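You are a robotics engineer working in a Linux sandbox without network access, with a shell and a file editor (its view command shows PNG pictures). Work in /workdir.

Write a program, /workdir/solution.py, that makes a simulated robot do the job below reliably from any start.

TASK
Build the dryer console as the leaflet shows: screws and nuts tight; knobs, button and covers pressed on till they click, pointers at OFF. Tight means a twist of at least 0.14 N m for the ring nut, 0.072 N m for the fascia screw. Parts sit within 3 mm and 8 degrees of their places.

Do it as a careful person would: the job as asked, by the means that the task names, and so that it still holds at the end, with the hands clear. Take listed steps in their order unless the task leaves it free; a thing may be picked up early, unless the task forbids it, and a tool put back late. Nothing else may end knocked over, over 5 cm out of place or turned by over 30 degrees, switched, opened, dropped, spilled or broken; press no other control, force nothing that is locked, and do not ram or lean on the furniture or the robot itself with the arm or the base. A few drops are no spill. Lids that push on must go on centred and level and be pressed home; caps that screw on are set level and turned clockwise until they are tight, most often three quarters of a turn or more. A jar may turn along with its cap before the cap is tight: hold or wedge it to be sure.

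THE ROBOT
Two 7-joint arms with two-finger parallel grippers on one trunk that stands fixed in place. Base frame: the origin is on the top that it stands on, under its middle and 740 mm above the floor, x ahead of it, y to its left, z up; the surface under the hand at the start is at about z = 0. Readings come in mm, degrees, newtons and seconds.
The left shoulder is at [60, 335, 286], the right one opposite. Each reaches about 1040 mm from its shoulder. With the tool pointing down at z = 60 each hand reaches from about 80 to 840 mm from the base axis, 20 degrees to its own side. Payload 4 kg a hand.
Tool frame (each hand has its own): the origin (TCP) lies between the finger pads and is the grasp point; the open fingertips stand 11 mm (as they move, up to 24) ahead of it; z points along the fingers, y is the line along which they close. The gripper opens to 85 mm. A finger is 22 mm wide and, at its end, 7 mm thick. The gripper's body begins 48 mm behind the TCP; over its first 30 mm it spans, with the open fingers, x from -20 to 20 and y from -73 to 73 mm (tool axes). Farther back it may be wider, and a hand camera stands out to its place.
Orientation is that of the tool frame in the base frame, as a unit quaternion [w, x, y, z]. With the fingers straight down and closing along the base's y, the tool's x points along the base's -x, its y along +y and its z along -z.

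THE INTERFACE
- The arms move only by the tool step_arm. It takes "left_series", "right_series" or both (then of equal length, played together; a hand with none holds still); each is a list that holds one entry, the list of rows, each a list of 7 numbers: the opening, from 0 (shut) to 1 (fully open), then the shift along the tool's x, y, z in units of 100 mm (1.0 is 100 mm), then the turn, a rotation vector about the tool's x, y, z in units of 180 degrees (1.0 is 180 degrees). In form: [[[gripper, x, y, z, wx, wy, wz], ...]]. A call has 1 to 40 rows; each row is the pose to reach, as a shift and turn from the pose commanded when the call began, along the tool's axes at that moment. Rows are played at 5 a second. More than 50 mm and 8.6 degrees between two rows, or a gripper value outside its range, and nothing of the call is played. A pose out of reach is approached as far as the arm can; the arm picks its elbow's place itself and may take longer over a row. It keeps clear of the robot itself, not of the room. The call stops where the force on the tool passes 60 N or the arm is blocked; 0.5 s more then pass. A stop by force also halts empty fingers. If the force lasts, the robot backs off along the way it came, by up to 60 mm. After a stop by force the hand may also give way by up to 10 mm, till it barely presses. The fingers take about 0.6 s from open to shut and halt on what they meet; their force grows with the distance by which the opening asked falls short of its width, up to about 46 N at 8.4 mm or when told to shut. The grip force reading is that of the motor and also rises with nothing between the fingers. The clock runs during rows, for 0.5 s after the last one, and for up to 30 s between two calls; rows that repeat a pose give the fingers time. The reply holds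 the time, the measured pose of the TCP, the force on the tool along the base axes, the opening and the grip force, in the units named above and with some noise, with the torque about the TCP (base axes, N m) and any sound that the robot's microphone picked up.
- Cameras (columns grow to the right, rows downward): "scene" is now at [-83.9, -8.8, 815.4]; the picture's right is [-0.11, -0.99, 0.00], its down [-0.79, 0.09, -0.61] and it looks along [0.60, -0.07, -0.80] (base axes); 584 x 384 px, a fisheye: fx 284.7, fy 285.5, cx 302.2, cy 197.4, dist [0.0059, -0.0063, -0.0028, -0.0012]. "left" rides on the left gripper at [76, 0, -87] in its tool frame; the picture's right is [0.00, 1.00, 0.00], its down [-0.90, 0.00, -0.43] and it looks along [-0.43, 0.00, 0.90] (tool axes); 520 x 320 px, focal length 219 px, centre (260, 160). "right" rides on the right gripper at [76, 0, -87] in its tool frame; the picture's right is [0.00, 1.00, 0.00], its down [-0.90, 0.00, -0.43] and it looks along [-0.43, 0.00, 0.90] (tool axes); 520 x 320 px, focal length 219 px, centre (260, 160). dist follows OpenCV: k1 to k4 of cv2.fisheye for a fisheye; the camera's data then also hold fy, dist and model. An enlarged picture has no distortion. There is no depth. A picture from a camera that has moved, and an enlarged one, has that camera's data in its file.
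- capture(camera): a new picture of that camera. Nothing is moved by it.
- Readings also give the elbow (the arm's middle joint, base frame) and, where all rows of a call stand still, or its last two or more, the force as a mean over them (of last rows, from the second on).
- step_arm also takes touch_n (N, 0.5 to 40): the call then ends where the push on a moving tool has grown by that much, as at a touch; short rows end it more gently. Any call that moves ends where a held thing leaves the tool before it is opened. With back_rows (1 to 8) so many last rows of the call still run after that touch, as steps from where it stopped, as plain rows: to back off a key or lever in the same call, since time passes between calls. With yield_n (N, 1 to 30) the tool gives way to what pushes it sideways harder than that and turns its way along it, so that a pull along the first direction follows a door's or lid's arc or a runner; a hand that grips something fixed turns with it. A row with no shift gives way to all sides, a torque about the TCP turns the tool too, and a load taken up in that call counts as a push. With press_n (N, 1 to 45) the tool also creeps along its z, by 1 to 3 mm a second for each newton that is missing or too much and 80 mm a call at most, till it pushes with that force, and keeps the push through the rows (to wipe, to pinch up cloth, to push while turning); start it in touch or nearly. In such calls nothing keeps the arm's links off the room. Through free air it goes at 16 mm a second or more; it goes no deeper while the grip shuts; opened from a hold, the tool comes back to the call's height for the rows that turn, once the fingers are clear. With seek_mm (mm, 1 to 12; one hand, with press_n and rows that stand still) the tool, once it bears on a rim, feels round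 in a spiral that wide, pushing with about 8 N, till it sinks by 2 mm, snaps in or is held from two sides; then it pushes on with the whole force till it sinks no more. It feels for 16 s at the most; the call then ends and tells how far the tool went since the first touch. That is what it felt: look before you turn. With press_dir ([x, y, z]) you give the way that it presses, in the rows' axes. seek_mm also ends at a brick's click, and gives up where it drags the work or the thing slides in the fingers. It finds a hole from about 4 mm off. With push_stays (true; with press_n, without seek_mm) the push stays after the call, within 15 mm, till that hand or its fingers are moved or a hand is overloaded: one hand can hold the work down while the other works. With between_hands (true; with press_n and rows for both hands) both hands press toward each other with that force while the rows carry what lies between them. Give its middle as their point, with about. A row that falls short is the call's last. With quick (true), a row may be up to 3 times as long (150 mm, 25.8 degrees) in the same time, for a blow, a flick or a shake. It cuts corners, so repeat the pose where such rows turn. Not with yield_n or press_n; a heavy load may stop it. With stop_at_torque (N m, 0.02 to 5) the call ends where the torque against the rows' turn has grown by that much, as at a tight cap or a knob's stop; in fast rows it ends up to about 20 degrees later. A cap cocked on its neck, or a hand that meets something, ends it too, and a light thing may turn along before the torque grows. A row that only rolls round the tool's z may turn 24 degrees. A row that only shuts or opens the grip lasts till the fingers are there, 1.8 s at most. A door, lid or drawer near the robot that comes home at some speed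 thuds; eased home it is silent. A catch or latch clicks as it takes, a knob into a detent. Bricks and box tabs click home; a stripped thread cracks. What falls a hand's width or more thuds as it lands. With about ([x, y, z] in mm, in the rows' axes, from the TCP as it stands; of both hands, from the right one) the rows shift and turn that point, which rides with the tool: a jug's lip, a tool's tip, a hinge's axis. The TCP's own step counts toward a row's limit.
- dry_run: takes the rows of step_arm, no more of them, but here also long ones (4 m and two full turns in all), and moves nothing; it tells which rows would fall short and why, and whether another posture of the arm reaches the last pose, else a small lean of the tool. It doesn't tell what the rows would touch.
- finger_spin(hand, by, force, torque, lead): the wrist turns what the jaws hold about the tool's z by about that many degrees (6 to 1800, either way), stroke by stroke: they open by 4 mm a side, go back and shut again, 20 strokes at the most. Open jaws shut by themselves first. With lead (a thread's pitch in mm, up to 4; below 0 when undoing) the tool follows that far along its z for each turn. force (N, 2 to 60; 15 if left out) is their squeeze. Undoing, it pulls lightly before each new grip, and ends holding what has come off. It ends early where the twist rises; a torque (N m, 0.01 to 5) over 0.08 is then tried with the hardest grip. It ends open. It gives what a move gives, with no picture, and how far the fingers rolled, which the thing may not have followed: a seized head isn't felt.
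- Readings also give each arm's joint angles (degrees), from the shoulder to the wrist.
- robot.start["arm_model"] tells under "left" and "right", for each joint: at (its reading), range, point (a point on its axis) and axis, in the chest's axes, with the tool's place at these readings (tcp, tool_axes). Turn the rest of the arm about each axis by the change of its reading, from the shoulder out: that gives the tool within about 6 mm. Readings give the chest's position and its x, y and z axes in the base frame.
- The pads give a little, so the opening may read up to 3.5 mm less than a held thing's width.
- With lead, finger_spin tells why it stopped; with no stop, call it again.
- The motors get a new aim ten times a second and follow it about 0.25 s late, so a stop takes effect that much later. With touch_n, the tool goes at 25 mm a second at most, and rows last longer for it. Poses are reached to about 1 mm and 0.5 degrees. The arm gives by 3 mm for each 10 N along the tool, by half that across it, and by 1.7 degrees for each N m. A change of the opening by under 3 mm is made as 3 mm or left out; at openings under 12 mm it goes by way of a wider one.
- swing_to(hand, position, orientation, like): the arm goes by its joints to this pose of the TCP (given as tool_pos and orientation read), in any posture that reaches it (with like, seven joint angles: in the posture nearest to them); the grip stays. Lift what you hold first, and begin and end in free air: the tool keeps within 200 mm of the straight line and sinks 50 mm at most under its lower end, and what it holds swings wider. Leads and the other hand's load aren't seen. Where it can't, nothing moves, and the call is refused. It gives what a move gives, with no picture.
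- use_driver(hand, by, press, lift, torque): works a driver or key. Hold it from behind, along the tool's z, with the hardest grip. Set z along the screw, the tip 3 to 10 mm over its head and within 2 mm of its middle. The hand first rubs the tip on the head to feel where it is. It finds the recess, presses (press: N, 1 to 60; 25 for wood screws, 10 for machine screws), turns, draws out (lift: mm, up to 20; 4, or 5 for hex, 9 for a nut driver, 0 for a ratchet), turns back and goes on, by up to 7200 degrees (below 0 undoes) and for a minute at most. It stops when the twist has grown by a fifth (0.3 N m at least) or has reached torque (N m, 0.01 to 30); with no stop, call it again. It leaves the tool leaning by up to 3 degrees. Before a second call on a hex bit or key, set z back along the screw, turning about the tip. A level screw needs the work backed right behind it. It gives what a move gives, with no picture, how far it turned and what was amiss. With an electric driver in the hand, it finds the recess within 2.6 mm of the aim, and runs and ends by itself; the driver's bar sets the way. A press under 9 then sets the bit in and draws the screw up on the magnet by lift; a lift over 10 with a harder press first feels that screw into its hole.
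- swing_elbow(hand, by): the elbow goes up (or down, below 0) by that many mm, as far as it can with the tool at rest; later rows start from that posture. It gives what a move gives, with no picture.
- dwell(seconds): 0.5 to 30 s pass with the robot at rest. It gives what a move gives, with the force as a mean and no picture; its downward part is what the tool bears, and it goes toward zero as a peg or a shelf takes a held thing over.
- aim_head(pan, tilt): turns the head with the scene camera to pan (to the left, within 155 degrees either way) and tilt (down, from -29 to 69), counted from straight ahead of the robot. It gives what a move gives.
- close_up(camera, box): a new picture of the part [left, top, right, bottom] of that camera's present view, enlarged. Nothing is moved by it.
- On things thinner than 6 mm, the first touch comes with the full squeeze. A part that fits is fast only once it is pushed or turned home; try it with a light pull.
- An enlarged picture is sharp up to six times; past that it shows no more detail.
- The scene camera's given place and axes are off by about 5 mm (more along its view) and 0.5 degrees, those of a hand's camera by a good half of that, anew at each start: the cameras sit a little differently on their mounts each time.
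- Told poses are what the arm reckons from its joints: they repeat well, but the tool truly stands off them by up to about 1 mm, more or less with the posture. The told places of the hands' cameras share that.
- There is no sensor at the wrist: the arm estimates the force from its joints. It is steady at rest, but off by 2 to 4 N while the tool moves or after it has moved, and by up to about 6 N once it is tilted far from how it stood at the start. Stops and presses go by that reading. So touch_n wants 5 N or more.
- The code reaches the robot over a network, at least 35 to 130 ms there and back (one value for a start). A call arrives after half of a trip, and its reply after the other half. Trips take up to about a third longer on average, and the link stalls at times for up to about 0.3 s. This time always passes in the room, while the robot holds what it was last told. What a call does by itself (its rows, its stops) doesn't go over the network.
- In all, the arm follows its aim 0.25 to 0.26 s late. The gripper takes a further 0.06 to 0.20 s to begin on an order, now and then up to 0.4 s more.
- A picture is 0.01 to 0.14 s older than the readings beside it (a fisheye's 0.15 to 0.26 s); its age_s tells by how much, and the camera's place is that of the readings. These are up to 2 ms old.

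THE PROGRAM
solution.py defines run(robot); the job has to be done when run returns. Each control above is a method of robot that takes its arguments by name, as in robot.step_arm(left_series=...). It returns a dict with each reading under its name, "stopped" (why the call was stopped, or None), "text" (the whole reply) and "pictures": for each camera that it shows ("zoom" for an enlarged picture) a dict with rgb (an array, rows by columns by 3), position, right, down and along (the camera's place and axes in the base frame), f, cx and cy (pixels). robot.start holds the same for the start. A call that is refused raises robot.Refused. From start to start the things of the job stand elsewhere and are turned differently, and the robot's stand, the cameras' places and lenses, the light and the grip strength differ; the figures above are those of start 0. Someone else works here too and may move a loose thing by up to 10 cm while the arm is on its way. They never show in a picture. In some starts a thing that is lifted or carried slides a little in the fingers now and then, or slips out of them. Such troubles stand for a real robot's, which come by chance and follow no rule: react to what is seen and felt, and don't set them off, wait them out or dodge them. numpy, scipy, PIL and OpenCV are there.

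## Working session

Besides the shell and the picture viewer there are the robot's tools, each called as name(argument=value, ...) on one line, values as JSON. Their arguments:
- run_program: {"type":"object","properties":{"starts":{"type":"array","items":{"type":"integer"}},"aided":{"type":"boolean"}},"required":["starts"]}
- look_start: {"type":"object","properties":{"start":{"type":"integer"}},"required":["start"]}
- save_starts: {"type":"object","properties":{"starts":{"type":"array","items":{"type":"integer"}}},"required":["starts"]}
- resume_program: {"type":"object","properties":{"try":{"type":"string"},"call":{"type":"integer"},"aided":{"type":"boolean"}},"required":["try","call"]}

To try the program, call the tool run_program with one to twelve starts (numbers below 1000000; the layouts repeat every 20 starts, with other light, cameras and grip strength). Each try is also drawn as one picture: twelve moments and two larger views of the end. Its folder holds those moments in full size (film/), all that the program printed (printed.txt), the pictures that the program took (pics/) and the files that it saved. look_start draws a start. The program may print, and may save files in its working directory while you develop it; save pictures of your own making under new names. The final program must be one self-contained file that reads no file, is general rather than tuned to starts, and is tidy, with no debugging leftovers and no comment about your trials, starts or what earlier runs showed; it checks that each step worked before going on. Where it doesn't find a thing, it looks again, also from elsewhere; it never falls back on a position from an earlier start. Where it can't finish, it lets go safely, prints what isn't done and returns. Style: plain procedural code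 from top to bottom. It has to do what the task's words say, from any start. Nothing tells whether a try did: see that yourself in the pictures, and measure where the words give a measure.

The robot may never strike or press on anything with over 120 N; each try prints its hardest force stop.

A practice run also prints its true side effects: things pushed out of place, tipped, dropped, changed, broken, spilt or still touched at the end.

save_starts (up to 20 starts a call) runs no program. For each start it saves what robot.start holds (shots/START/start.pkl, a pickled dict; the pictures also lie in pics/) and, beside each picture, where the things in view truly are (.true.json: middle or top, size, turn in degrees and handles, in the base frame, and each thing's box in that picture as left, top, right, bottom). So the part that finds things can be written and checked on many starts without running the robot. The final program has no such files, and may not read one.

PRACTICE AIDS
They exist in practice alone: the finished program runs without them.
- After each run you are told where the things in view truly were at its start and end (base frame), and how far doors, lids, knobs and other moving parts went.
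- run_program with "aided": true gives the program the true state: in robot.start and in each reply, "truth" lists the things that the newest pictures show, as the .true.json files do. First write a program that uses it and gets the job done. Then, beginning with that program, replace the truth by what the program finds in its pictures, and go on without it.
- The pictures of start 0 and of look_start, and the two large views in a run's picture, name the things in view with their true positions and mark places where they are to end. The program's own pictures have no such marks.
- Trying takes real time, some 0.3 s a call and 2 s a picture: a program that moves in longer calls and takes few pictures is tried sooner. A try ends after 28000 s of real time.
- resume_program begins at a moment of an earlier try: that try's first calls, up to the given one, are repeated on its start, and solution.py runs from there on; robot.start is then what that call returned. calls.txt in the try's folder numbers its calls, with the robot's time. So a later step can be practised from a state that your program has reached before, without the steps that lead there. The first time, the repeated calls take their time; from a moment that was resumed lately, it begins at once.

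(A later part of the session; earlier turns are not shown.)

```bash
cd /workdir && cat src/c_motion.py src/f_world.py src/g_travel.py
```

```text
# ---------------------------------------------------------------- moving the arms

def note(reply):
    READINGS.update({key: value for key, value in reply.items() if key.startswith(HANDS)})
    if "left the tool" in (reply.get("stopped") or ""):
        raise Mishap("it slipped from the fingers")
    return reply


def tool(hand):
    w, x, y, z = READINGS[hand + "_orientation"]
    pose = shift(*READINGS[hand + "_tool_pos"])
    pose[:3, :3] = Rotation.from_quat([x, y, z, w]).as_matrix()
    return pose


def opening(hand):
    return READINGS[hand + "_grip_width"]


def azimuth(hand, point):
    return bearing(np.asarray(point)[:2] - SHOULDER[hand][:2])


def hand_pose(point, yaw, lean=(0., 0.)):
    """Fingers down; at yaw 180 the camera is on the far side. lean is a level rotation vector."""
    return shift(*point) @ turn(*lean) @ turn(z=yaw) @ DOWN


def hand_terms(hand, pose):
    """Point, yaw and lean of a pose, the yaw counted so that no move passes the wrist's end stop."""
    axis = np.cross([0, 0, -1.], pose[:3, 2])
    lean = axis[:2] / max(np.linalg.norm(axis), 1e-9) * tilt_of(pose @ DOWN)
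    yaw = yaw_of(turn(*-lean) @ pose @ DOWN)
    ahead = azimuth(hand, carry(pose, [0, 0, -WRIST_TO_TCP]))
    return np.r_[pose[:3, 3], ahead + (yaw - ahead) % 360, lean]


def awkwardness(hand, pose):
    """How far the wrist is rolled from the middle of its range."""
    return abs(wrap(hand_terms(hand, pose)[3] - azimuth(hand, pose[:3, 3]) - 180))


def at_ease(hand, point):
    """Fingers down at a point, with the wrist in the middle of its range."""
    return hand_pose(point, 180 + azimuth(hand, point))


def lies_over(pose):
    return tilt_of(pose @ DOWN) > 55


def arm_pose(hand, joints):
    a, b, c, d, e, f, g = joints * SIDE[hand] ** np.arange(1, 8)
    return shift(*SHOULDER[hand]) @ turn(z=-a) @ turn(y=b) @ shift(z=UPPER_ARM) @ turn(z=c) @ turn(y=d) \
        @ shift(z=FOREARM) @ turn(z=e) @ turn(y=f) @ shift(z=WRIST_TO_TCP) @ turn(z=g + 180)


def joints_for(hand, pose):
    """The joint angles that reach a pose with the elbow up; a hand that lies over may have its wrist bent back."""
    span = carry(pose, [0, 0, -WRIST_TO_TCP]) - SHOULDER[hand]
    bend = np.arccos(np.clip((span @ span - UPPER_ARM ** 2 - FOREARM ** 2) / (2 * UPPER_ARM * FOREARM), -1, 1))
    pitch = np.arctan2(np.hypot(*span[:2]), span[2]) - np.arctan2(FOREARM * np.sin(bend), UPPER_ARM + FOREARM * np.cos(bend))
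    wrist = inverse(turn(z=bearing(span)) @ turn(y=np.degrees(pitch + bend))) @ pose @ turn(z=180)
    wrist = Rotation.from_matrix(wrist[:3, :3]).as_euler("ZYZ", degrees=True) * [SIDE[hand], 1, SIDE[hand]]
    if lies_over(pose):
        wrist = min(wrist, wrap(wrist * [1, -1, 1] + [180, 0, 180]), key=lambda angles: abs(angles).max())
    return np.r_[-SIDE[hand] * bearing(span), np.degrees(pitch), 0, np.degrees(bend), wrist]


def slack(hand, pose):
    """How many degrees the joint that is nearest to its end has left at a pose; below 0 the pose is out of reach."""
    joints = joints_for(hand, pose)
    return min(joints[3] - 22, *([170, 100, 170, 140, 170, 113, 170 if lies_over(pose) else 360] - abs(joints)))


def play(robot, hand, poses, grips=None, **options):
    """Plays poses that are given in the tool's present frame."""
    grips = grips or [GRIP[hand]] * len(poses)
    GRIP[hand] = grips[-1]
    rows = [[grip / 85] + (as_vector(pose) / [100, 100, 100, 180, 180, 180]).tolist() for grip, pose in zip(grips, poses)]
    return note(robot.step_arm(**{hand + "_series": [rows]}, **options))


def path_through(hand, poses, step=45.):
    """Straight lines from the first pose through the others, as hand terms at most step mm and 8 degrees apart."""
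    here, path = hand_terms(hand, poses[0]), []
    roll, wrist = here[3] - azimuth(hand, here) - 180, -SIDE[hand] * READINGS[hand + "_joint angles"][6]
    if abs(roll) > 130 and roll * wrist < 0:
        here[3] -= 360 * np.sign(roll)
    for pose in poses[1:]:
        way = hand_terms(hand, pose) - here
        if abs(wrap(way[3])) < 35:
            way[3] = wrap(way[3])
        count = int(max(np.linalg.norm(way[:3]) / step, (abs(way[3]) + np.linalg.norm(way[4:])) / 8)) + 1
        path += [here + way * (i + 1) / count for i in range(count)]
        here = here + way
    return path


def move(robot, hand, *goals, grip=None, step=45., rest=0, **options):
    """Goes through the goals in straight lines."""
    if grip is not None:
        GRIP[hand] = float(np.clip(grip, 0, 85))
    path = path_through(hand, [tool(hand), *goals], step)
    path += path[-1:] * rest
    while True:
        count, back = 1, inverse(tool(hand))
        while count < min(40, len(path)) and abs(path[count][3] - path[0][3]) < 140:
            count += 1
        reply = play(robot, hand, [back @ hand_pose(t[:3], t[3], t[4:]) for t in path[:count]], **options)
        path = path[count:]
        if not path or reply["stopped"] or "out of reach" in reply["text"]:
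            return reply


def set_grip(robot, hand, width, rows=1):
    GRIP[hand] = float(np.clip(width, 0, 85))
    play(robot, hand, [np.eye(4)] * rows)
    return opening(hand)


def swing(robot, hand, goal):
    """Brings the arm by its joints to a pose with the elbow up, in stages that keep the TCP near the straight line."""
    first, last, origin = np.array(READINGS[hand + "_joint angles"]), joints_for(hand, goal), tool(hand)[:3, 3]
    count, bearers = int(abs(last - first).max() / 45) + 1, np.eye(7)[:, [0, 1, 3]]
    for share in np.arange(1, count + 1) / count:
        joints, point = first + share * (last - first), origin + share * (goal[:3, 3] - origin)
        joints += bearers @ least_squares(lambda by: arm_pose(hand, joints + bearers @ by)[:3, 3] - point, np.zeros(3)).x
        x, y, z, w = Rotation.from_matrix(arm_pose(hand, joints)[:3, :3]).as_quat().tolist()
        try:
            note(robot.swing_to(hand=hand, position=point.tolist(), orientation=[w, x, y, z], like=joints.tolist()))
        except robot.Refused:
            raise Mishap(f"the {hand} arm can't swing round there") from None
# ---------------------------------------------------------------- what stands where

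def things(but=None):
    """Pose and shape of all that has been seen."""
    return [(pose, SHAPES[name]) for name, pose in PLACE.items()] + \
           [(part["pose"], SHAPES[part["name"]]) for part in LOOSE if part is not but and part["match"] > .55]


def add_to_housing(name, seat):
    """From now on the part counts as a piece of the housing."""
    housing, part, (x, y, z) = SHAPES["housing"], SHAPES[name], seat[:3, 3]
    edges = housing["edges"]
    if name == "fascia":
        edges = edges[(abs(edges[:, :3]) > [222, 29, FASCIA_Z - .5]).any(1)]
    housing["edges"] = np.vstack([edges, part["edges"] + [x, y, z, 0, 0, 0]])
    housing["blocks"] += [np.add(block, [x, x, y, y, z, z]) for block in part["blocks"]]
    housing["drums"] += [np.add(drum, [x, y, 0, z, z]) for drum in part["drums"]]
    WANTED[name] -= 1


def lies_on(name, point, hx, hy):
    return name in PLACE and (abs(carry(inverse(PLACE[name]), point)[:2]) < [hx, hy]).all()


def level_at(point):
    """The height of the surface under a point."""
    if lies_on("housing", point, 230, 36):
        return RIM_Z if WANTED["fascia"] else FASCIA_Z
    return TRAY_Z if any(lies_on(tray, point, *SHAPES[tray]["extent"]) for tray in TRAYS.values()) else 0.


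def clearance(points, obstacles):
    """How far the nearest of the points stays from the obstacles, 20 mm at most."""
    least = 20.
    for pose, shape in obstacles:
        local = carry(inverse(pose @ shape["rest"]), points)
        local = local[np.linalg.norm(local[:, :2], axis=1) < 1.5 * shape["size"] + 20]
        if not len(local):
            continue
        for block in shape["blocks"]:
            least = min(least, np.maximum(block[0::2] - local, local - block[1::2]).max(1).min())
        for x, y, r, _, top in shape["drums"]:
            least = min(least, np.maximum(np.linalg.norm(local[:, :2] - [x, y], axis=1) - r, local[:, 2] - top).min())
    return least


def middle_of(name, pose):
    return carry(pose, [0, 0, SHAPES[name]["face"] * .6])


def remember(name, pose, quality):
    """Notes a loose part, unless something that matches better stands in its place."""
    rivals = [part for part in LOOSE if np.linalg.norm(middle_of(part["name"], part["pose"]) - middle_of(name, pose))
              < min(SHAPES[name]["size"], SHAPES[part["name"]]["size"], 25) * .8 + 2]
    if all(part["name"] == name or part["match"] < quality for part in rivals):
        for part in rivals:
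            forget(part)
        LOOSE.append(dict(name=name, pose=pose, match=quality))


def forget(part):
    LOOSE[:] = [other for other in LOOSE if other is not part]


def set_fixture(name, pose):
    """Notes where a large thing stands; what lies on the housing goes along with it."""
    for part in LOOSE if name == "housing" else []:
        if lies_on(name, part["pose"][:3, 3], 230, 36):
            part["pose"] = pose @ inverse(PLACE[name]) @ part["pose"]
    PLACE[name] = pose


def levelled(pose, z):
    return upright([*pose[:2, 3], z], yaw_of(pose))


def settled(name, pose):
    """A pose made level, and put on what the part stands on if it is about that high."""
    level = level_at(pose[:3, 3])
    level = REST_Z if name == "fascia" and level < RIM_Z else level
    return levelled(pose, level if abs(pose[2, 3] - level) < 3.5 else pose[2, 3])


def note_fixture(view, name):
    """Checks that a large thing is still where it was, or else searches the view for it."""
    if name in PLACE and fit(view, SHAPES[name], PLACE[name], [2, 2, 1, .2, .2, .4])[1] > .45:
        return
    for pose, quality in search_leaflet(view) if name == "leaflet" else search(view, name, 0., 2):
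        side = carry(inverse(PLACE["housing"]), pose[:3, 3])[0] if "housing" in PLACE else 0
        if quality > .5 and {TRAYS["left"]: side > 0, TRAYS["right"]: side < 0}.get(name, True):
            return set_fixture(name, levelled(pose, 0.))


def note_parts(view):
    """Searches a wide view for the parts that are still wanted."""
    fixtures = [(pose, SHAPES[name]) for name, pose in PLACE.items()]
    view["covers"] += fixtures
    if "housing" in PLACE:
        view["covers"].append((PLACE["housing"], solid([(-230, 230, -36, 36, 0, FASCIA_Z)])))
    for name, count in WANTED.items():
        if count and name != "fascia screw":
            for pose, quality in search(view, name, REST_Z if name == "fascia" else TRAY_Z, count + 2)[::-1]:
                if name != "fascia" and tilt_of(pose) < 2.5:
                    pose = levelled(pose, level_at(pose[:3, 3]))
                if clearance(carry(pose, SHAPES[name]["dabs"]), fixtures) > -2:
                    remember(name, pose, quality)
    for pose, quality in search(view, "post", TRAY_Z, 6):
        if lies_on("knob tray", pose[:3, 3], *SHAPES["knob tray"]["extent"]):
            remember("post", pose, quality)


def note_screws(robot, hand, view):
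    """Looks closely at the specks in a wide view until the screws that are still wanted are found."""
    view["covers"] += things()
    for point in specks(view, 12):
        if sum(part["name"] == "fascia screw" and part["match"] > .62 for part in LOOSE) >= WANTED["fascia screw"]:
            break
        close = snap(robot, hand, point, 6.)
        close["covers"] += [(pose, shape) for pose, shape in things() if shape is not SHAPES["fascia screw"]]
        pose, quality = fit(close, SHAPES["post"], upright(point, 0), [5, 5, .1, .01, .01, .01])
        if quality > .6:
            remember("post", pose, quality)
            continue
        pose, quality = fit_lying_screw(close, point, level_at(point), 1.3)
        if quality > .52:
            remember("fascia screw", pose, quality)


# ---------------------------------------------------------------- getting about and looking round

LEVELS = (115., 200., 310.)     # heights of the TCP for going from place to place
SWING_LEVEL = 150.              # and for laying the hand over
VIEWPOINTS = (("right", 520, -330), ("right", 590, -540), ("left", 340, 100), ("left", 560, 130), ("left", 380, -20),
              ("right", 600, -150), ("left", 620, 270), ("right", 420, -580), ("left", 380, 240), ("right", 560, -680))


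def holding(hand):
    return GRIP[hand] == 0 and opening(hand) > 3


def at_least(pose, z):
    return raised(pose, max(0., z - pose[2, 3]))


def room_beside_leaflet(hand, poses, width):
    if "leaflet" not in PLACE:
        return 20.
    points = [carry(hand_pose(t[:3], t[3], t[4:]), hand_points(width)) for t in path_through(hand, poses, 20.)]
    return clearance(np.vstack(points), [(PLACE["leaflet"], SHAPES["leaflet"])])


def arrived(hand, goal):
    return np.linalg.norm(tool(hand)[:3, 3] - goal[:3, 3]) < 5 and angle_between(tool(hand), goal) < 3


def is_near(hand, goal):
    return apart(tool(hand), goal) < 12 and angle_between(tool(hand), goal) < 30


def stand_up(robot, hand, level):
    """Lifts the hand to a level and brings the arm back to its usual posture there."""
    move(robot, hand, at_least(tool(hand), level))
    swing(robot, hand, at_ease(hand, at_least(tool(hand), level)[:3, 3]))


def travel(robot, hand, goal, grip=None):
    """Goes to a pose in free air, over the work and clear of the leaflet and the other hand."""
    other, side = "right" if hand == "left" else "left", -SIDE[hand]
    if side * (tool(other)[1, 3] - goal[1, 3]) < 300:
        travel(robot, other, hand_pose((470, side * max(400, side * goal[1, 3] + 400), 240), 180))
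    for attempt in range(3):
        if attempt == 2 or (lies_over(tool(hand)) and not is_near(hand, goal)):
            stand_up(robot, hand, LEVELS[-1] if attempt == 2 else SWING_LEVEL)
        if lies_over(goal) and not is_near(hand, goal):
            travel(robot, hand, at_ease(hand, at_least(goal, SWING_LEVEL)[:3, 3]), grip)
            swing(robot, hand, at_least(goal, SWING_LEVEL))
        poses, width = [goal], GRIP[hand] if grip is None else grip
        if not is_near(hand, goal):
            routes = ([at_least(tool(hand), level), at_least(goal, level), goal] for level in LEVELS)
            poses = max(routes, key=lambda route: min(room_beside_leaflet(hand, [tool(hand), *route], width), 12))
        move(robot, hand, *poses, grip=grip)
        if arrived(hand, goal):
            return
    raise Mishap(f"the {hand} hand didn't get there")


def survey(robot, hand, x, y, screws=False):
    """Looks round from high up and notes all that is seen."""
    travel(robot, hand, hand_pose((x, y, 310 if x < 540 else 250), 180, (0, -10)), None if holding(hand) else 85)
    view = panorama(robot, hand)
    for name in ["housing", TRAYS[hand]] + ["leaflet"] * bool(hand == "left" and x < 400):
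        note_fixture(view, name)
    if not holding(hand):
        note_parts(view)
    if screws:
        note_screws(robot, hand, view)


def viewpoint_for(point):
    """A hand and a place within its reach from which a point is well seen."""
    hand = "left" if point[1] > -60 else "right"
    way = np.array([max(point[0] - 40, 340), point[1]]) - SHOULDER[hand][:2]
    return hand, *(SHOULDER[hand][:2] + way * min(1, 620 / np.linalg.norm(way)))


def promise(part):
    """How well a part matched, with more for one on the console or a tray and less for each attempt that failed there."""
    failures = sum(name == part["name"] and apart(pose, part["pose"]) < 20 for name, pose in FAILED)
    level = level_at(part["pose"][:3, 3])
    return part["match"] + .1 * (level > 0) + .5 * (level > TRAY_Z) - .08 * failures


def find(robot, name):
    """The most promising part of that name; where there is none to speak of, the hands look round for it."""
    viewpoints = [viewpoint_for(point) for point in LOST] + list(VIEWPOINTS)
    looked = not LOST
    LOST.clear()
    for viewpoint in viewpoints + [None]:
        best = max((part for part in LOOSE if part["name"] == name), key=promise, default=None)
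        if best and looked and (viewpoint is None or (best["match"] > .55 and promise(best) > .4)):
            return best
        if viewpoint:
            survey(robot, *viewpoint, screws=name == "fascia screw")
            looked = True
    raise Trouble(f"no {name} is to be seen")


def look(robot, hand, point, field):
    """An enlarged picture that shows at least so many mm round a point."""
    distance = np.linalg.norm(carry(inverse(tool(hand) @ MOUNT[hand]["true"]), point))
    return snap(robot, hand, point, float(np.clip(.6 * distance / field, 1.2, 6)))


def see_housing(view, point):
    """Measures the housing where it is near a point. Returns whether it was seen."""
    prior = levelled(PLACE["housing"], 0.)
    for sigma in ([1.5, 1.5, .7, .2, .1, .3], [5, 5, .7, .2, .1, 1.5]):
        pose, quality = fit(view, SHAPES["housing"], prior, sigma, upright(point, yaw_of(prior)))
        if quality > .45:
            PLACE["housing"] = pose
            return True
    return False


def see_part(robot, hand, part, fitter=fit_part):
    """Takes a close look at a part, and at the console if it is on that, and notes how they stand."""
    name, shape = part["name"], SHAPES[part["name"]]
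    middle = middle_of(name, part["pose"])
    on_console = lies_on("housing", middle, 230, 36)
    view = look(robot, hand, middle, min(shape["size"] + 18 + 12 * on_console, 110))
    covers = view["covers"]
    if on_console:
        before, view["covers"] = PLACE["housing"], covers + [(part["pose"], shape)]
        if see_housing(view, middle):
            part["pose"] = PLACE["housing"] @ inverse(before) @ part["pose"]
    view["covers"] = covers + things(but=part)
    axes = upright(part["pose"][:3, 3], yaw_of(part["pose"]))
    spin = np.degrees(.8 / shape["size"]) if shape["period"] else .01
    if lying(part):
        results = [fit_lying_screw(view, middle, level_at(middle), 0.)]
    else:
        results = [fitter(view, name, part["pose"], [1.5, 1.5, .3, .3, .3, spin], axes)]
    if results[0][1] < .65 and not lying(part):
        pose, quality = fitter(view, name, part["pose"], [4, 4, 3, 3, 3, 3 * spin], axes)
        results.append((pose, quality - .05))
    part["pose"], quality = max(results, key=match_of)
    part["match"] = max(quality, .6)
    if quality < (.33 if lying(part) else .45):
        lose(part, middle)
        raise Mishap("it isn't where it was")


def lose(part, point):
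    forget(part)
    LOST.append(point)


def see_held(view, name, held):
    """The pose of a held part in the tool frame; it may have slid or swung between the pads."""
    axes = view["tool"] @ shift(z=tip_length(HANDLING[name]["width"]) - 5)
    for sigma in ([1.5, .15, .7, .3, 2, .3], [4, .15, 4, .3, 8, .3]):
        pose, quality = fit(view, SHAPES[name], view["tool"] @ held, sigma, axes)
        if quality > .5:
            return inverse(view["tool"]) @ pose
    return held


def see_both(robot, hand, name, held, point):
    """Measures a held part and the housing under it. Returns the part's pose in the tool frame, and whether the housing was seen."""
    for margin in (30, 75):
        view = look(robot, hand, point, min(SHAPES[name]["size"], 80) + margin)
        held = see_held(view, name, held)
        view["covers"].append((view["tool"] @ held, SHAPES[name]))
        if see_housing(view, point):
            return held, True
    return held, False


def see_pushed_back(robot, hand, name, held):
    """The pose in the tool frame of a part that may have been pushed up between the pads."""
    view = look(robot, hand, middle_of(name, tool(hand) @ held), 25)
    view["covers"].append((PLACE["housing"], SHAPES["housing"]))
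    pose, quality = fit(view, SHAPES[name], view["tool"] @ held, [.2, .2, 2.5, 1, 1, .01])
    return inverse(view["tool"]) @ pose if quality > .4 else held
```

```bash
cd /workdir && cat src/h_handle.py src/i_job.py src/z_dev.py
```

```text
# ---------------------------------------------------------------- choosing a grip

LEANS = (0, 12, -12, 24, -24, 36, -36)
STAGE_X = (138, 70, 25, 108)    # places on the fascia where a part can be left to be taken anew


def lying(part):
    return tilt_of(part["pose"]) > 45


def handling(part):
    return SCREW_ON_ITS_SIDE if lying(part) else HANDLING[part["name"]]


def lowest(pose, width):
    """The height of the fingertips' lowest point."""
    points = hand_points(width)
    return carry(pose, points[points[:, 2] > 0])[:, 2].min()


def grips(how, aside, lean):
    """The poses that a part can have in the tool frame, with the fingertips above the floor that it stands on."""
    grasp = shift(z=how["tips"] + 5) @ DOWN @ turn(y=lean) @ shift(aside, 0, 5 - tip_length(how["width"]))
    return [inverse(how["base"] @ turn(z=yaw) @ grasp) for yaw in how["yaws"] if lowest(grasp, how["width"]) > .3]


def squared(name, target, held):
    """The target, turned as far as the part allows so that the fingers close along the console."""
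    if name in KEYED or tilt_of(target) > 45 or tilt_of(inverse(held) @ DOWN) > 45:
        return target
    return target @ turn(z=90 - yaw_of(inverse(held) @ DOWN))


def choices(part, seat):
    """Where on the housing a part can go next, the best first, with the heights of mouth and stop there."""
    how, seats = handling(part), [[seat]]
    if lying(part):
        seats = [[shift(x, 0, seat[2, 3]) @ turn(z=bearing([x, 0]) + yaw) for yaw in range(-50, 51, 10)]
                 for x in sorted({seat[0, 3], SCREW_X})]
    stages = [shift(x, 0, FASCIA_Z) @ inverse(how["base"]) for x in STAGE_X]
    if WANTED["fascia"] or (level_at(part["pose"][:3, 3]) == FASCIA_Z and not lying(part)):
        stages = []
    return [(group, how["mouth"], how["stop"]) for group in seats] + [([stage], 2., 0.) for stage in stages]


def room_at(pose, width, floor, obstacles):
    """The hand's clearance at a pose; the floor that its fingertips work on doesn't count."""
    points = carry(pose, hand_points(width))
    near = np.linalg.norm(points[:, :2] - pose[:2, 3], axis=1) < 70
    points[near, 2] = np.maximum(points[near, 2], floor + 5)
    return clearance(points, obstacles)


def rate(part, way, strict):
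    """The cost of a way to take a part and set it down; not a number if it can't be done so."""
    hand, width = way["hand"], handling(part)["width"]
    pick, on_housing = part["pose"] @ inverse(way["held"]), raised(way["target"] @ inverse(way["held"]), way["stop"])
    place = PLACE["housing"] @ on_housing
    if strict and not lying(part) and max(awkwardness(hand, pick), awkwardness(hand, place)) > 130:
        return np.nan
    if lowest(on_housing, width) < FASCIA_Z * (not WANTED["fascia"]):
        return np.nan
    if lies_over(place) and (tilt_of(place @ DOWN) > 80 or on_housing[0, 3] * SIDE[hand] < 0):
        return np.nan
    spare = min(slack(hand, pick), *(slack(hand, pose) - 8 * lies_over(place) for pose in (place, at_least(place, SWING_LEVEL))))
    room = room_at(place, width + 8, level_at(place[:3, 3]) * (not WANTED["fascia"]), things(but=part)) + 2 * (not lies_over(place))
    if spare < 0 or room < (2.5 if strict else .5):
        return np.nan
    stretch = sum(np.linalg.norm(pose[:2, 3] - SHOULDER[hand][:2]) for pose in (pick, place))
    return awkwardness(hand, pick) + (-8 * min(spare, 20) if lies_over(place) else awkwardness(hand, place) / 2) \
        + stretch / 2 - 15 * (min(way["room"], 9) + min(room, 9))


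def plan(part, seat, whim):
    """The best way to take a part toward its seat. whim varies the choice from try to try."""
    how, floor = handling(part), level_at(part["pose"][:3, 3])
    for lean in LEANS:
        groups = [[dict(held=held, width=width, room=room_at(part["pose"] @ inverse(held), width, floor, things(but=part)))
                   for held in grips(how, aside, lean)] for width, aside in product((how["width"] + 12, how["width"] + 6), how["asides"])]
        for strict, (targets, mouth, stop), group in product((True, False), choices(part, seat), groups):
            ways = [dict(grip, hand=hand, target=squared(part["name"], target, grip["held"]), mouth=mouth, stop=stop)
                    for hand, grip, target in product(HANDS, group, targets) if grip["room"] > (2.5 if strict else .5)]
            costs = np.array([rate(part, way, strict) for way in ways])
            if not np.isnan(costs).all():
                return ways[np.nanargmin(costs + np.random.default_rng(whim).normal(0, 60 * (whim > 0), len(ways)))]
    lose(part, part["pose"][:3, 3])
    raise Mishap("no grip on it is free")


# ---------------------------------------------------------------- taking and setting down

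def approach(robot, part, seat, whim):
    """Brings a hand over a part and looks at it from there. Returns the way to take it."""
    way = plan(part, seat, whim)
    for _ in range(3):
        travel(robot, way["hand"], part["pose"] @ inverse(way["held"]) @ shift(z=-45), way["width"])
        see_part(robot, way["hand"], part)
        if tilt_of(part["pose"]) < 2.5:
            part["pose"] = settled(part["name"], part["pose"])
        way = plan(part, seat, whim)
        if is_near(way["hand"], part["pose"] @ inverse(way["held"]) @ shift(z=-45)):
            return way
    raise Mishap("its pose isn't clear")


def feel_down(robot, hand, goal, beyond=0.):
    """Goes gently down to a pose or somewhat beyond. Returns how far above that pose the hand ends."""
    move(robot, hand, raised(goal, -beyond), touch_n=7)
    return tool(hand)[2, 3] - goal[2, 3]


def take(robot, part, way):
    """Grips a part. Returns its pose in the tool frame."""
    hand, how = way["hand"], handling(part)
    grasp = part["pose"] @ inverse(way["held"])
    on_floor = lying(part) or part["name"] == "ring nut"
    move(robot, hand, raised(grasp, min(SHAPES[part["name"]]["face"] - how["tips"] + 6, 20)), grip=way["width"])
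    if feel_down(robot, hand, grasp, 3.5 * on_floor) > 3:
        raise Mishap("the fingers came down on something")
    if abs(set_grip(robot, hand, 0) - how["width"]) > 2:
        set_grip(robot, hand, way["width"])
        raise Mishap("the fingers didn't close on it")
    held = way["held"].copy()
    held[[0, 2], 3] = (inverse(tool(hand)) @ part["pose"])[[0, 2], 3]
    return held


def line_up(robot, hand, name, held, target, heights):
    """Brings a held part down over its target, looking at both on the way. Returns its pose in the tool frame."""
    for attempt in range(3):
        travel(robot, hand, raised(PLACE["housing"] @ target @ inverse(held), heights[0]))
        for height in heights:
            if height < heights[0] and feel_down(robot, hand, raised(PLACE["housing"] @ target @ inverse(held), height)) > 2.5:
                break
            point = carry(PLACE["housing"] @ target, [0, 0, height + 5])
            held, seen = see_both(robot, hand, name, held, point)
            if not seen and (name != "fascia" or height == heights[-1]):
                break
        else:
            return held
        survey(robot, hand, *viewpoint_for(point)[1:] if attempt else (tool(hand)[0, 3] - 40, tool(hand)[1, 3]))
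    raise Mishap("it can't be lined up")


def lower(robot, hand, name, held, goal, clear):
    """Lowers a held part to its goal; where it catches, it is tried a little to each side."""
    tries = [(0, 0, 0)] + [(r * np.cos(a), r * np.sin(a), r * np.sin(2.4 * a))
                           for r in (1.2, 2.2) for a in np.radians([0, 180, 90, 270, 45, 225, 135, 315])]
    for x, y, yaw in tries:
        aim = shift(x, y) @ shift(*goal[:3, 3]) @ turn(z=yaw) @ shift(*-goal[:3, 3]) @ goal @ inverse(held)
        move(robot, hand, raised(aim, clear))
        gap = feel_down(robot, hand, aim, 3.)
        if gap < 2.2 and name == "fascia screw" and tilt_of(goal) < 45:
            held = see_pushed_back(robot, hand, name, held)
            gap = (tool(hand) @ held)[2, 3] - goal[2, 3]
        if gap < 2.2:
            return
        clear = gap + 2.5
        move(robot, hand, raised(tool(hand), 2.5))
    raise Mishap("it doesn't go into its place")


def release(robot, hand, name):
    set_grip(robot, hand, opening(hand) + 8, 2)
    move(robot, hand, raised(tool(hand), 45))


def bring(robot, part, seat, whim):
    """Takes a part and sets it on its seat, or on a place from which it can go there next."""
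    name, way = part["name"], approach(robot, part, seat, whim)
    hand, target, mouth, stop, origin = way["hand"], way["target"], way["mouth"], way["stop"], part["pose"]
    held = take(robot, part, way)
    try:
        held = line_up(robot, hand, name, held, target, (mouth + 24, mouth + 4))
        lower(robot, hand, name, held, raised(PLACE["housing"] @ target, stop), mouth - stop + 2.5)
    except Mishap:
        lose(part, tool(hand)[:3, 3])
        if holding(hand):
            travel(robot, hand, raised(origin @ inverse(held), 40))
            feel_down(robot, hand, origin @ inverse(held), 6.)
            release(robot, hand, name)
            LOST[-1] = origin[:3, 3]
        raise
    release(robot, hand, name)
    part["pose"] = raised(PLACE["housing"] @ target, stop)
    see_part(robot, hand, part, lambda view, name, *rest: fit(view, SHAPES[name], *rest))


def is_on(part, seat):
    """Whether a part stands on its seat, as far down as it goes by itself."""
    name, offset = part["name"], inverse(PLACE["housing"] @ seat) @ part["pose"]
    true_turn = abs(wrap(yaw_of(offset), 360 if name in KEYED else SHAPES[name]["period"] or 1)) < 7
    return np.linalg.norm(offset[:2, 3]) < 2.5 and offset[2, 3] < HANDLING[name]["stop"] + 3 and tilt_of(offset) < 7 and true_turn


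# ---------------------------------------------------------------- making parts fast

def hand_over(robot, part, height, width):
    """Brings the nearest hand that reaches a part over it, with its wrist in the middle of its range. Returns that hand."""
    point = carry(part["pose"], [0, 0, height + tip_length(width)])
    hands = [hand for hand in HANDS if slack(hand, at_ease(hand, point)) > 0]
    if not hands:
        raise Trouble(f"the {part['name']} is out of reach")
    hand = min(hands, key=lambda hand: apart(tool(hand), part["pose"]))
    travel(robot, hand, at_ease(hand, point), width)
    return hand


def run_down(robot, hand, width):
    """Spins a loose screw or nut down its thread with a light grip."""
    angles = [*range(-24, -121, -24), *range(-120, 121, 24), *range(120, -1, -24)]
    grips = [width + 10] * 5 + [width - 2.5] * 11 + [width + 10] * 6
    for _ in range(8):
        play(robot, hand, [turn(z=angle) for angle in angles], grips)


def tighten(robot, part, seat):
    """Turns a screw or nut with the fingertips until the twist says that it is tight and it is seen to be down."""
    name, width = part["name"], HANDLING[part["name"]]["width"]
    torque, pitch = {"fascia screw": (.1, .8), "ring nut": (.2, 1.)}[name]
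    tight = False
    for _ in range(8):
        hand = hand_over(robot, part, 45, width + 10)
        see_part(robot, hand, part)
        if not is_on(part, seat):
            raise Mishap("it has left its seat")
        loose = (inverse(PLACE["housing"] @ seat) @ part["pose"])[2, 3] > 2.5
        if tight and not loose:
            return
        grasp = hand_pose([*part["pose"][:2, 3], FASCIA_Z + tip_length(width)], hand_terms(hand, tool(hand))[3])
        move(robot, hand, raised(grasp, 14))
        if feel_down(robot, hand, grasp, 4.) > 3:
            raise Mishap("the fingers came down on something")
        move(robot, hand, raised(tool(hand), 1.))
        if loose:
            run_down(robot, hand, width)
        for _ in range(5):
            reply = note(robot.finger_spin(hand=hand, by=720, force=15, torque=torque, lead=pitch))
            GRIP[hand] = opening(hand)
            if reply["stopped"]:
                break
        tight = "twist" in (reply["stopped"] or "")
        part["pose"] = PLACE["housing"] @ seat
    raise Mishap("it doesn't get tight")


def press(robot, part, seat):
    """Pushes a part on with the shut fingertips until it clicks."""
    top = {"control knob": 26., "start button": 13., "end cover": 22.}[part["name"]]
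    hand = hand_over(robot, part, top + 25, 0)
    home = hand_pose(carry(PLACE["housing"] @ seat, [0, 0, top + tip_length(0)]), yaw_of(PLACE["housing"]) + 90)
    move(robot, hand, raised(home, 10))
    touch = feel_down(robot, hand, home, 3.)
    clicked = False
    for depth in np.arange(2, 24, 2):
        reply = move(robot, hand, raised(home, touch - depth), rest=1)
        clicked = "snap" in str(reply.get("heard"))
        if clicked or reply["stopped"] or READINGS[hand + "_force"][2] > 48:
            break
    move(robot, hand, raised(home, 8), step=4.)
    down = clicked or feel_down(robot, hand, home, 3.) < 1.2
    move(robot, hand, raised(home, 35), grip=50)
    part["pose"] = PLACE["housing"] @ seat
    see_part(robot, hand, part)
    if not (down and is_on(part, seat)):
        raise Mishap("it hasn't clicked on")


# ---------------------------------------------------------------- the job

# The leaflet's steps: each part with its seat on the housing.
STEPS = [(name, shift(x, 0, FLOOR_Z)) for name, x in SEAT_X.items()] + [("fascia", shift(z=RIM_Z))] \
    + [("fascia screw", shift(x, 0, 27.5)) for x in (-SCREW_X, SCREW_X)] \
    + [("ring nut", shift(SEAT_X[name], 0, FASCIA_Z)) for name in ROTARY] \
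    + [("start button", shift(SEAT_X["start switch"], 0, 40.5))] \
    + [("control knob", shift(SEAT_X[name], 0, 40.)) for name in ROTARY] \
    + [("end cover", shift(x, 0, 26.)) for x in (-SCREW_X, SCREW_X)]
FASTENING = {"fascia screw": tighten, "ring nut": tighten, "start button": press, "control knob": press, "end cover": press}


def prepare(robot):
    """Readies both arms and their cameras, and finds the housing, the trays and the leaflet."""
    note(robot.start)
    for name, _ in STEPS:
        WANTED[name] = WANTED.get(name, 0) + 1
    for hand, point in (("left", (500, 330, 280)), ("right", (520, -330, 310))):
        GRIP[hand] = 85.
        mount_as_told(robot, hand)
        swing(robot, hand, hand_pose(point, 180, (0, -10)))
        calibrate(robot, hand)
    for count, viewpoint in enumerate(VIEWPOINTS, 1):
        survey(robot, *viewpoint, screws=viewpoint[0] == "left")
        if count >= 4 and "housing" in PLACE and "leaflet" in PLACE:
            return
    raise Trouble("the housing or the leaflet's stand isn't to be seen")


def back_off(robot):
    """Takes both hands up from the work."""
    for hand in HANDS:
        if tool(hand)[2, 3] < LEVELS[0]:
            move(robot, hand, raised(tool(hand), LEVELS[0] - tool(hand)[2, 3]))


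def install(robot, name, seat):
    """Fits one part, and goes at it again where an attempt goes wrong."""
    FAILED.clear()
    for _ in range(12):
        part = None
        try:
            part = find(robot, name)
            if not is_on(part, seat):
                bring(robot, part, seat, len(FAILED))
            if is_on(part, seat):
                if name in FASTENING:
                    FASTENING[name](robot, part, seat)
                forget(part)
                return add_to_housing(name, seat)
        except Mishap as mishap:
            print(f"{name}: {mishap}; trying again")
            FAILED.extend([(name, part["pose"])] if part else [])
            back_off(robot)
    raise Trouble(f"the {name} can't be fitted")


def run(robot):
    done = 0
    try:
        prepare(robot)
        for name, seat in STEPS:
            install(robot, name, seat)
            done += 1
        print("The console is built.")
    except (Trouble, Mishap, robot.Refused) as trouble:
        print(f"Stopped: {trouble}. Not done: {', '.join(name for name, _ in STEPS[done:])}.")
    back_off(robot)


# ================================================================ development only
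import pickle as _pickle, time as _time, sys as _sys, traceback as _tb
np.set_printoptions(precision=2, suppress=True, linewidth=170)
_LOG = open("log.txt", "a")
_R = [None]
def say(*a):
    print(*a, file=_LOG, flush=True)
class Logged:
    def __init__(self, robot):
        self._r, self.start, self.Refused, self.n, self.t0, self.t = robot, robot.start, robot.Refused, 0, _time.time(), 0
        _R[0] = self
    def __getattr__(self, name):
        def call(**k):
            self.n += 1
            try:
                r = getattr(self._r, name)(**k)
            except self.Refused as e:
                say(self.n, name, "REFUSED", e); raise
            h = k.get("hand") or k.get("camera") or ("left" if "left_series" in k else "right")
            opt = {a: b for a, b in k.items() if not a.endswith("_series") and a not in ("hand", "position", "orientation", "like", "camera")}
            f = _sys._getframe(1); who = []
            while f and len(who) < 2:
                if f.f_code.co_name not in ("play", "move", "call", "set_grip", "<lambda>", "snap", "look", "_w"): who.append(f.f_code.co_name)
                f = f.f_back
            if h + "_tool_pos" in r:
                _pickle.dump((self.n, name, h, k, {a: b for a, b in r.items() if a not in ("pictures", "truth")}), open("moves.pkl", "ab"))
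                self.t = r['time']
                extra = [f"{a}:{b}" for a, b in r.items() if not a.startswith(("left_", "right_", "chest", "head pan")) and "joints allow" not in a and a not in ("text", "time", "stopped", "truth", "pictures") and not a.startswith("stopped")]
                say(self.n, f"t={r['time']} rt={_time.time() - self.t0:.0f}", "<".join(who), name, h[0], len(k[h + "_series"][0]) if h + "_series" in k else "", opt or "", r[h + "_tool_pos"], "F", r[h + "_force"], "w", r[h + "_grip_width"], r[h + "_finger_force"], "j", [round(j) for j in r[h + "_joint angles"]], ("STOP " + r["stopped"][:150]) if r["stopped"] else "", *extra)
            return r
        return call
def keep(name, thing):
    def strip(t):
        if isinstance(t, dict): return {k: strip(v) for k, v in t.items() if k not in ("image", "fields", "drawn")}
        if isinstance(t, (list, tuple)): return type(t)(strip(v) for v in t)
        return t
    _pickle.dump(strip(thing), open(name + ".pkl", "wb"))
_NAMES = {id(s): n for n, s in SHAPES.items()}
_fit0, _count = fit, [0]
def fit(view, shape, prior, sigma, axes=None):
    pose, q = _fit0(view, shape, prior, sigma, axes)
    who = _sys._getframe(1).f_code.co_name
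    if view["rgb"].shape[1] < 600 and who != "fit_lying_screw":
        _tag(view)
        name = _NAMES.get(id(shape), "?")
        a = prior if axes is None else axes
        say("   fit", view["tag"], name, f"q={q:.2f}", as_vector(pose).round(1), "d", as_vector(inverse(a) @ pose @ inverse(prior) @ a).round(1), "W" * (max(sigma[:3]) > 3))
        colour = (0, 255, 255) if max(sigma[:3]) > 3 else (255, 0, 0)
        for p in visible_edges(view, shape, pose)[1]:
            cv2.circle(view["drawn"], tuple(int(x) for x in ((p - .5) * 16).round()), 8, colour, -1, cv2.LINE_AA, 4)
        cv2.imwrite(view["tag"] + ".jpg", view["drawn"][..., ::-1])
        view["fits"].append((name, prior, sigma, axes, pose, q, list(view["covers"]), shape if name == "housing" else None))
        keep(view["tag"], view)
    return pose, q
def _tag(view):
    if "tag" not in view:
        _count[0] += 1; view["tag"] = f"v{_count[0]:03d}"; view["drawn"] = view["rgb"].copy(); view["fits"] = []
        cv2.putText(view["drawn"], str(_count[0]), (4, 22), 0, .8, (255, 255, 0), 2)
_fls0 = fit_lying_screw
def fit_lying_screw(view, point, level, doubt):
    pose, q = _fls0(view, point, level, doubt); _tag(view)
    say("   speck", view["tag"], point.round(0), f"q={q:.2f}", as_vector(pose).round(1))
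    for p in visible_edges(view, SHAPES["fascia screw"], pose)[1]:
        cv2.circle(view["drawn"], tuple(int(x) for x in ((p - .5) * 16).round()), 8, (255, 0, 0), -1, cv2.LINE_AA, 4)
    cv2.imwrite(view["tag"] + ".jpg", view["drawn"][..., ::-1]); view["point"] = point; view["level"] = level; keep(view["tag"], view)
    return pose, q
_pan0, _pans = panorama, [0]
def panorama(robot, hand):
    v = _pan0(robot, hand); _pans[0] += 1
    keep(f"p{_pans[0]:02d}", v); cv2.imwrite(f"p{_pans[0]:02d}.jpg", v["rgb"][..., ::-1]); return v
_survey0 = survey
def survey(robot, hand, x, y, **k):
    _survey0(robot, hand, x, y, **k)
    say(f"   SURVEY p{_pans[0]:02d}", {k[:7]: as_vector(p)[[0, 1, 5]].round(0).tolist() for k, p in PLACE.items()}, [(p["name"][:9], *p["pose"][:2, 3].round().astype(int).tolist(), round(p["match"], 2)) for p in LOOSE])
_plan0 = plan
def plan(part, seat, whim):
    t = _time.process_time(); w = _plan0(part, seat, whim)
    say("   plan", w["hand"], "w", w["width"], "hand", hand_terms(w["hand"], part["pose"] @ inverse(w["held"])).round(0), "target", as_vector(w["target"]).round(0), f"{_time.process_time() - t:.1f}s"); return w
_back0 = back_off
def back_off(robot):
    e = _sys.exc_info()[1]
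    if e: say("!! MISHAP", e)
    _back0(robot)
_install0 = install
def _state():
    return dict(MOUNT=MOUNT, PLACE=PLACE, LOOSE=LOOSE, WANTED=WANTED, GRIP=GRIP, LOST=LOST, READINGS=READINGS, call=_R[0].n)
def install(robot, name, seat):
    k = [i for i, s in enumerate(STEPS) if s[1] is seat][0]
    keep(f"s{k:02d}", _state())
    say(f"== step {k} {name} call {_R[0].n} t={_R[0].t}")
    _install0(robot, name, seat)
def resume(robot, path, k, last=99):
    import glob
    robot = Logged(robot)
    s = _pickle.load(open(glob.glob(f"/workdir/runs/{path}*/s{k:02d}.pkl")[0], "rb"))
    MOUNT.update(s["MOUNT"]); PLACE.update(s["PLACE"]); LOOSE[:] = s["LOOSE"]; GRIP.update(s["GRIP"]); READINGS.update(s["READINGS"]); robot.n = s["call"]
    WANTED.update(s["WANTED"])
    for name, seat in STEPS[:k]:
        add_to_housing(name, seat)
    WANTED.update(s["WANTED"])
    try:
        for name, seat in STEPS[k:last]: install(robot, name, seat)
    except Exception: say(_tb.format_exc()); print(_tb.format_exc()[-300:])
    back_off(robot)
_run0 = run
def run(robot):
    try: _run0(Logged(robot))
    except Exception: say(_tb.format_exc()); raise
```

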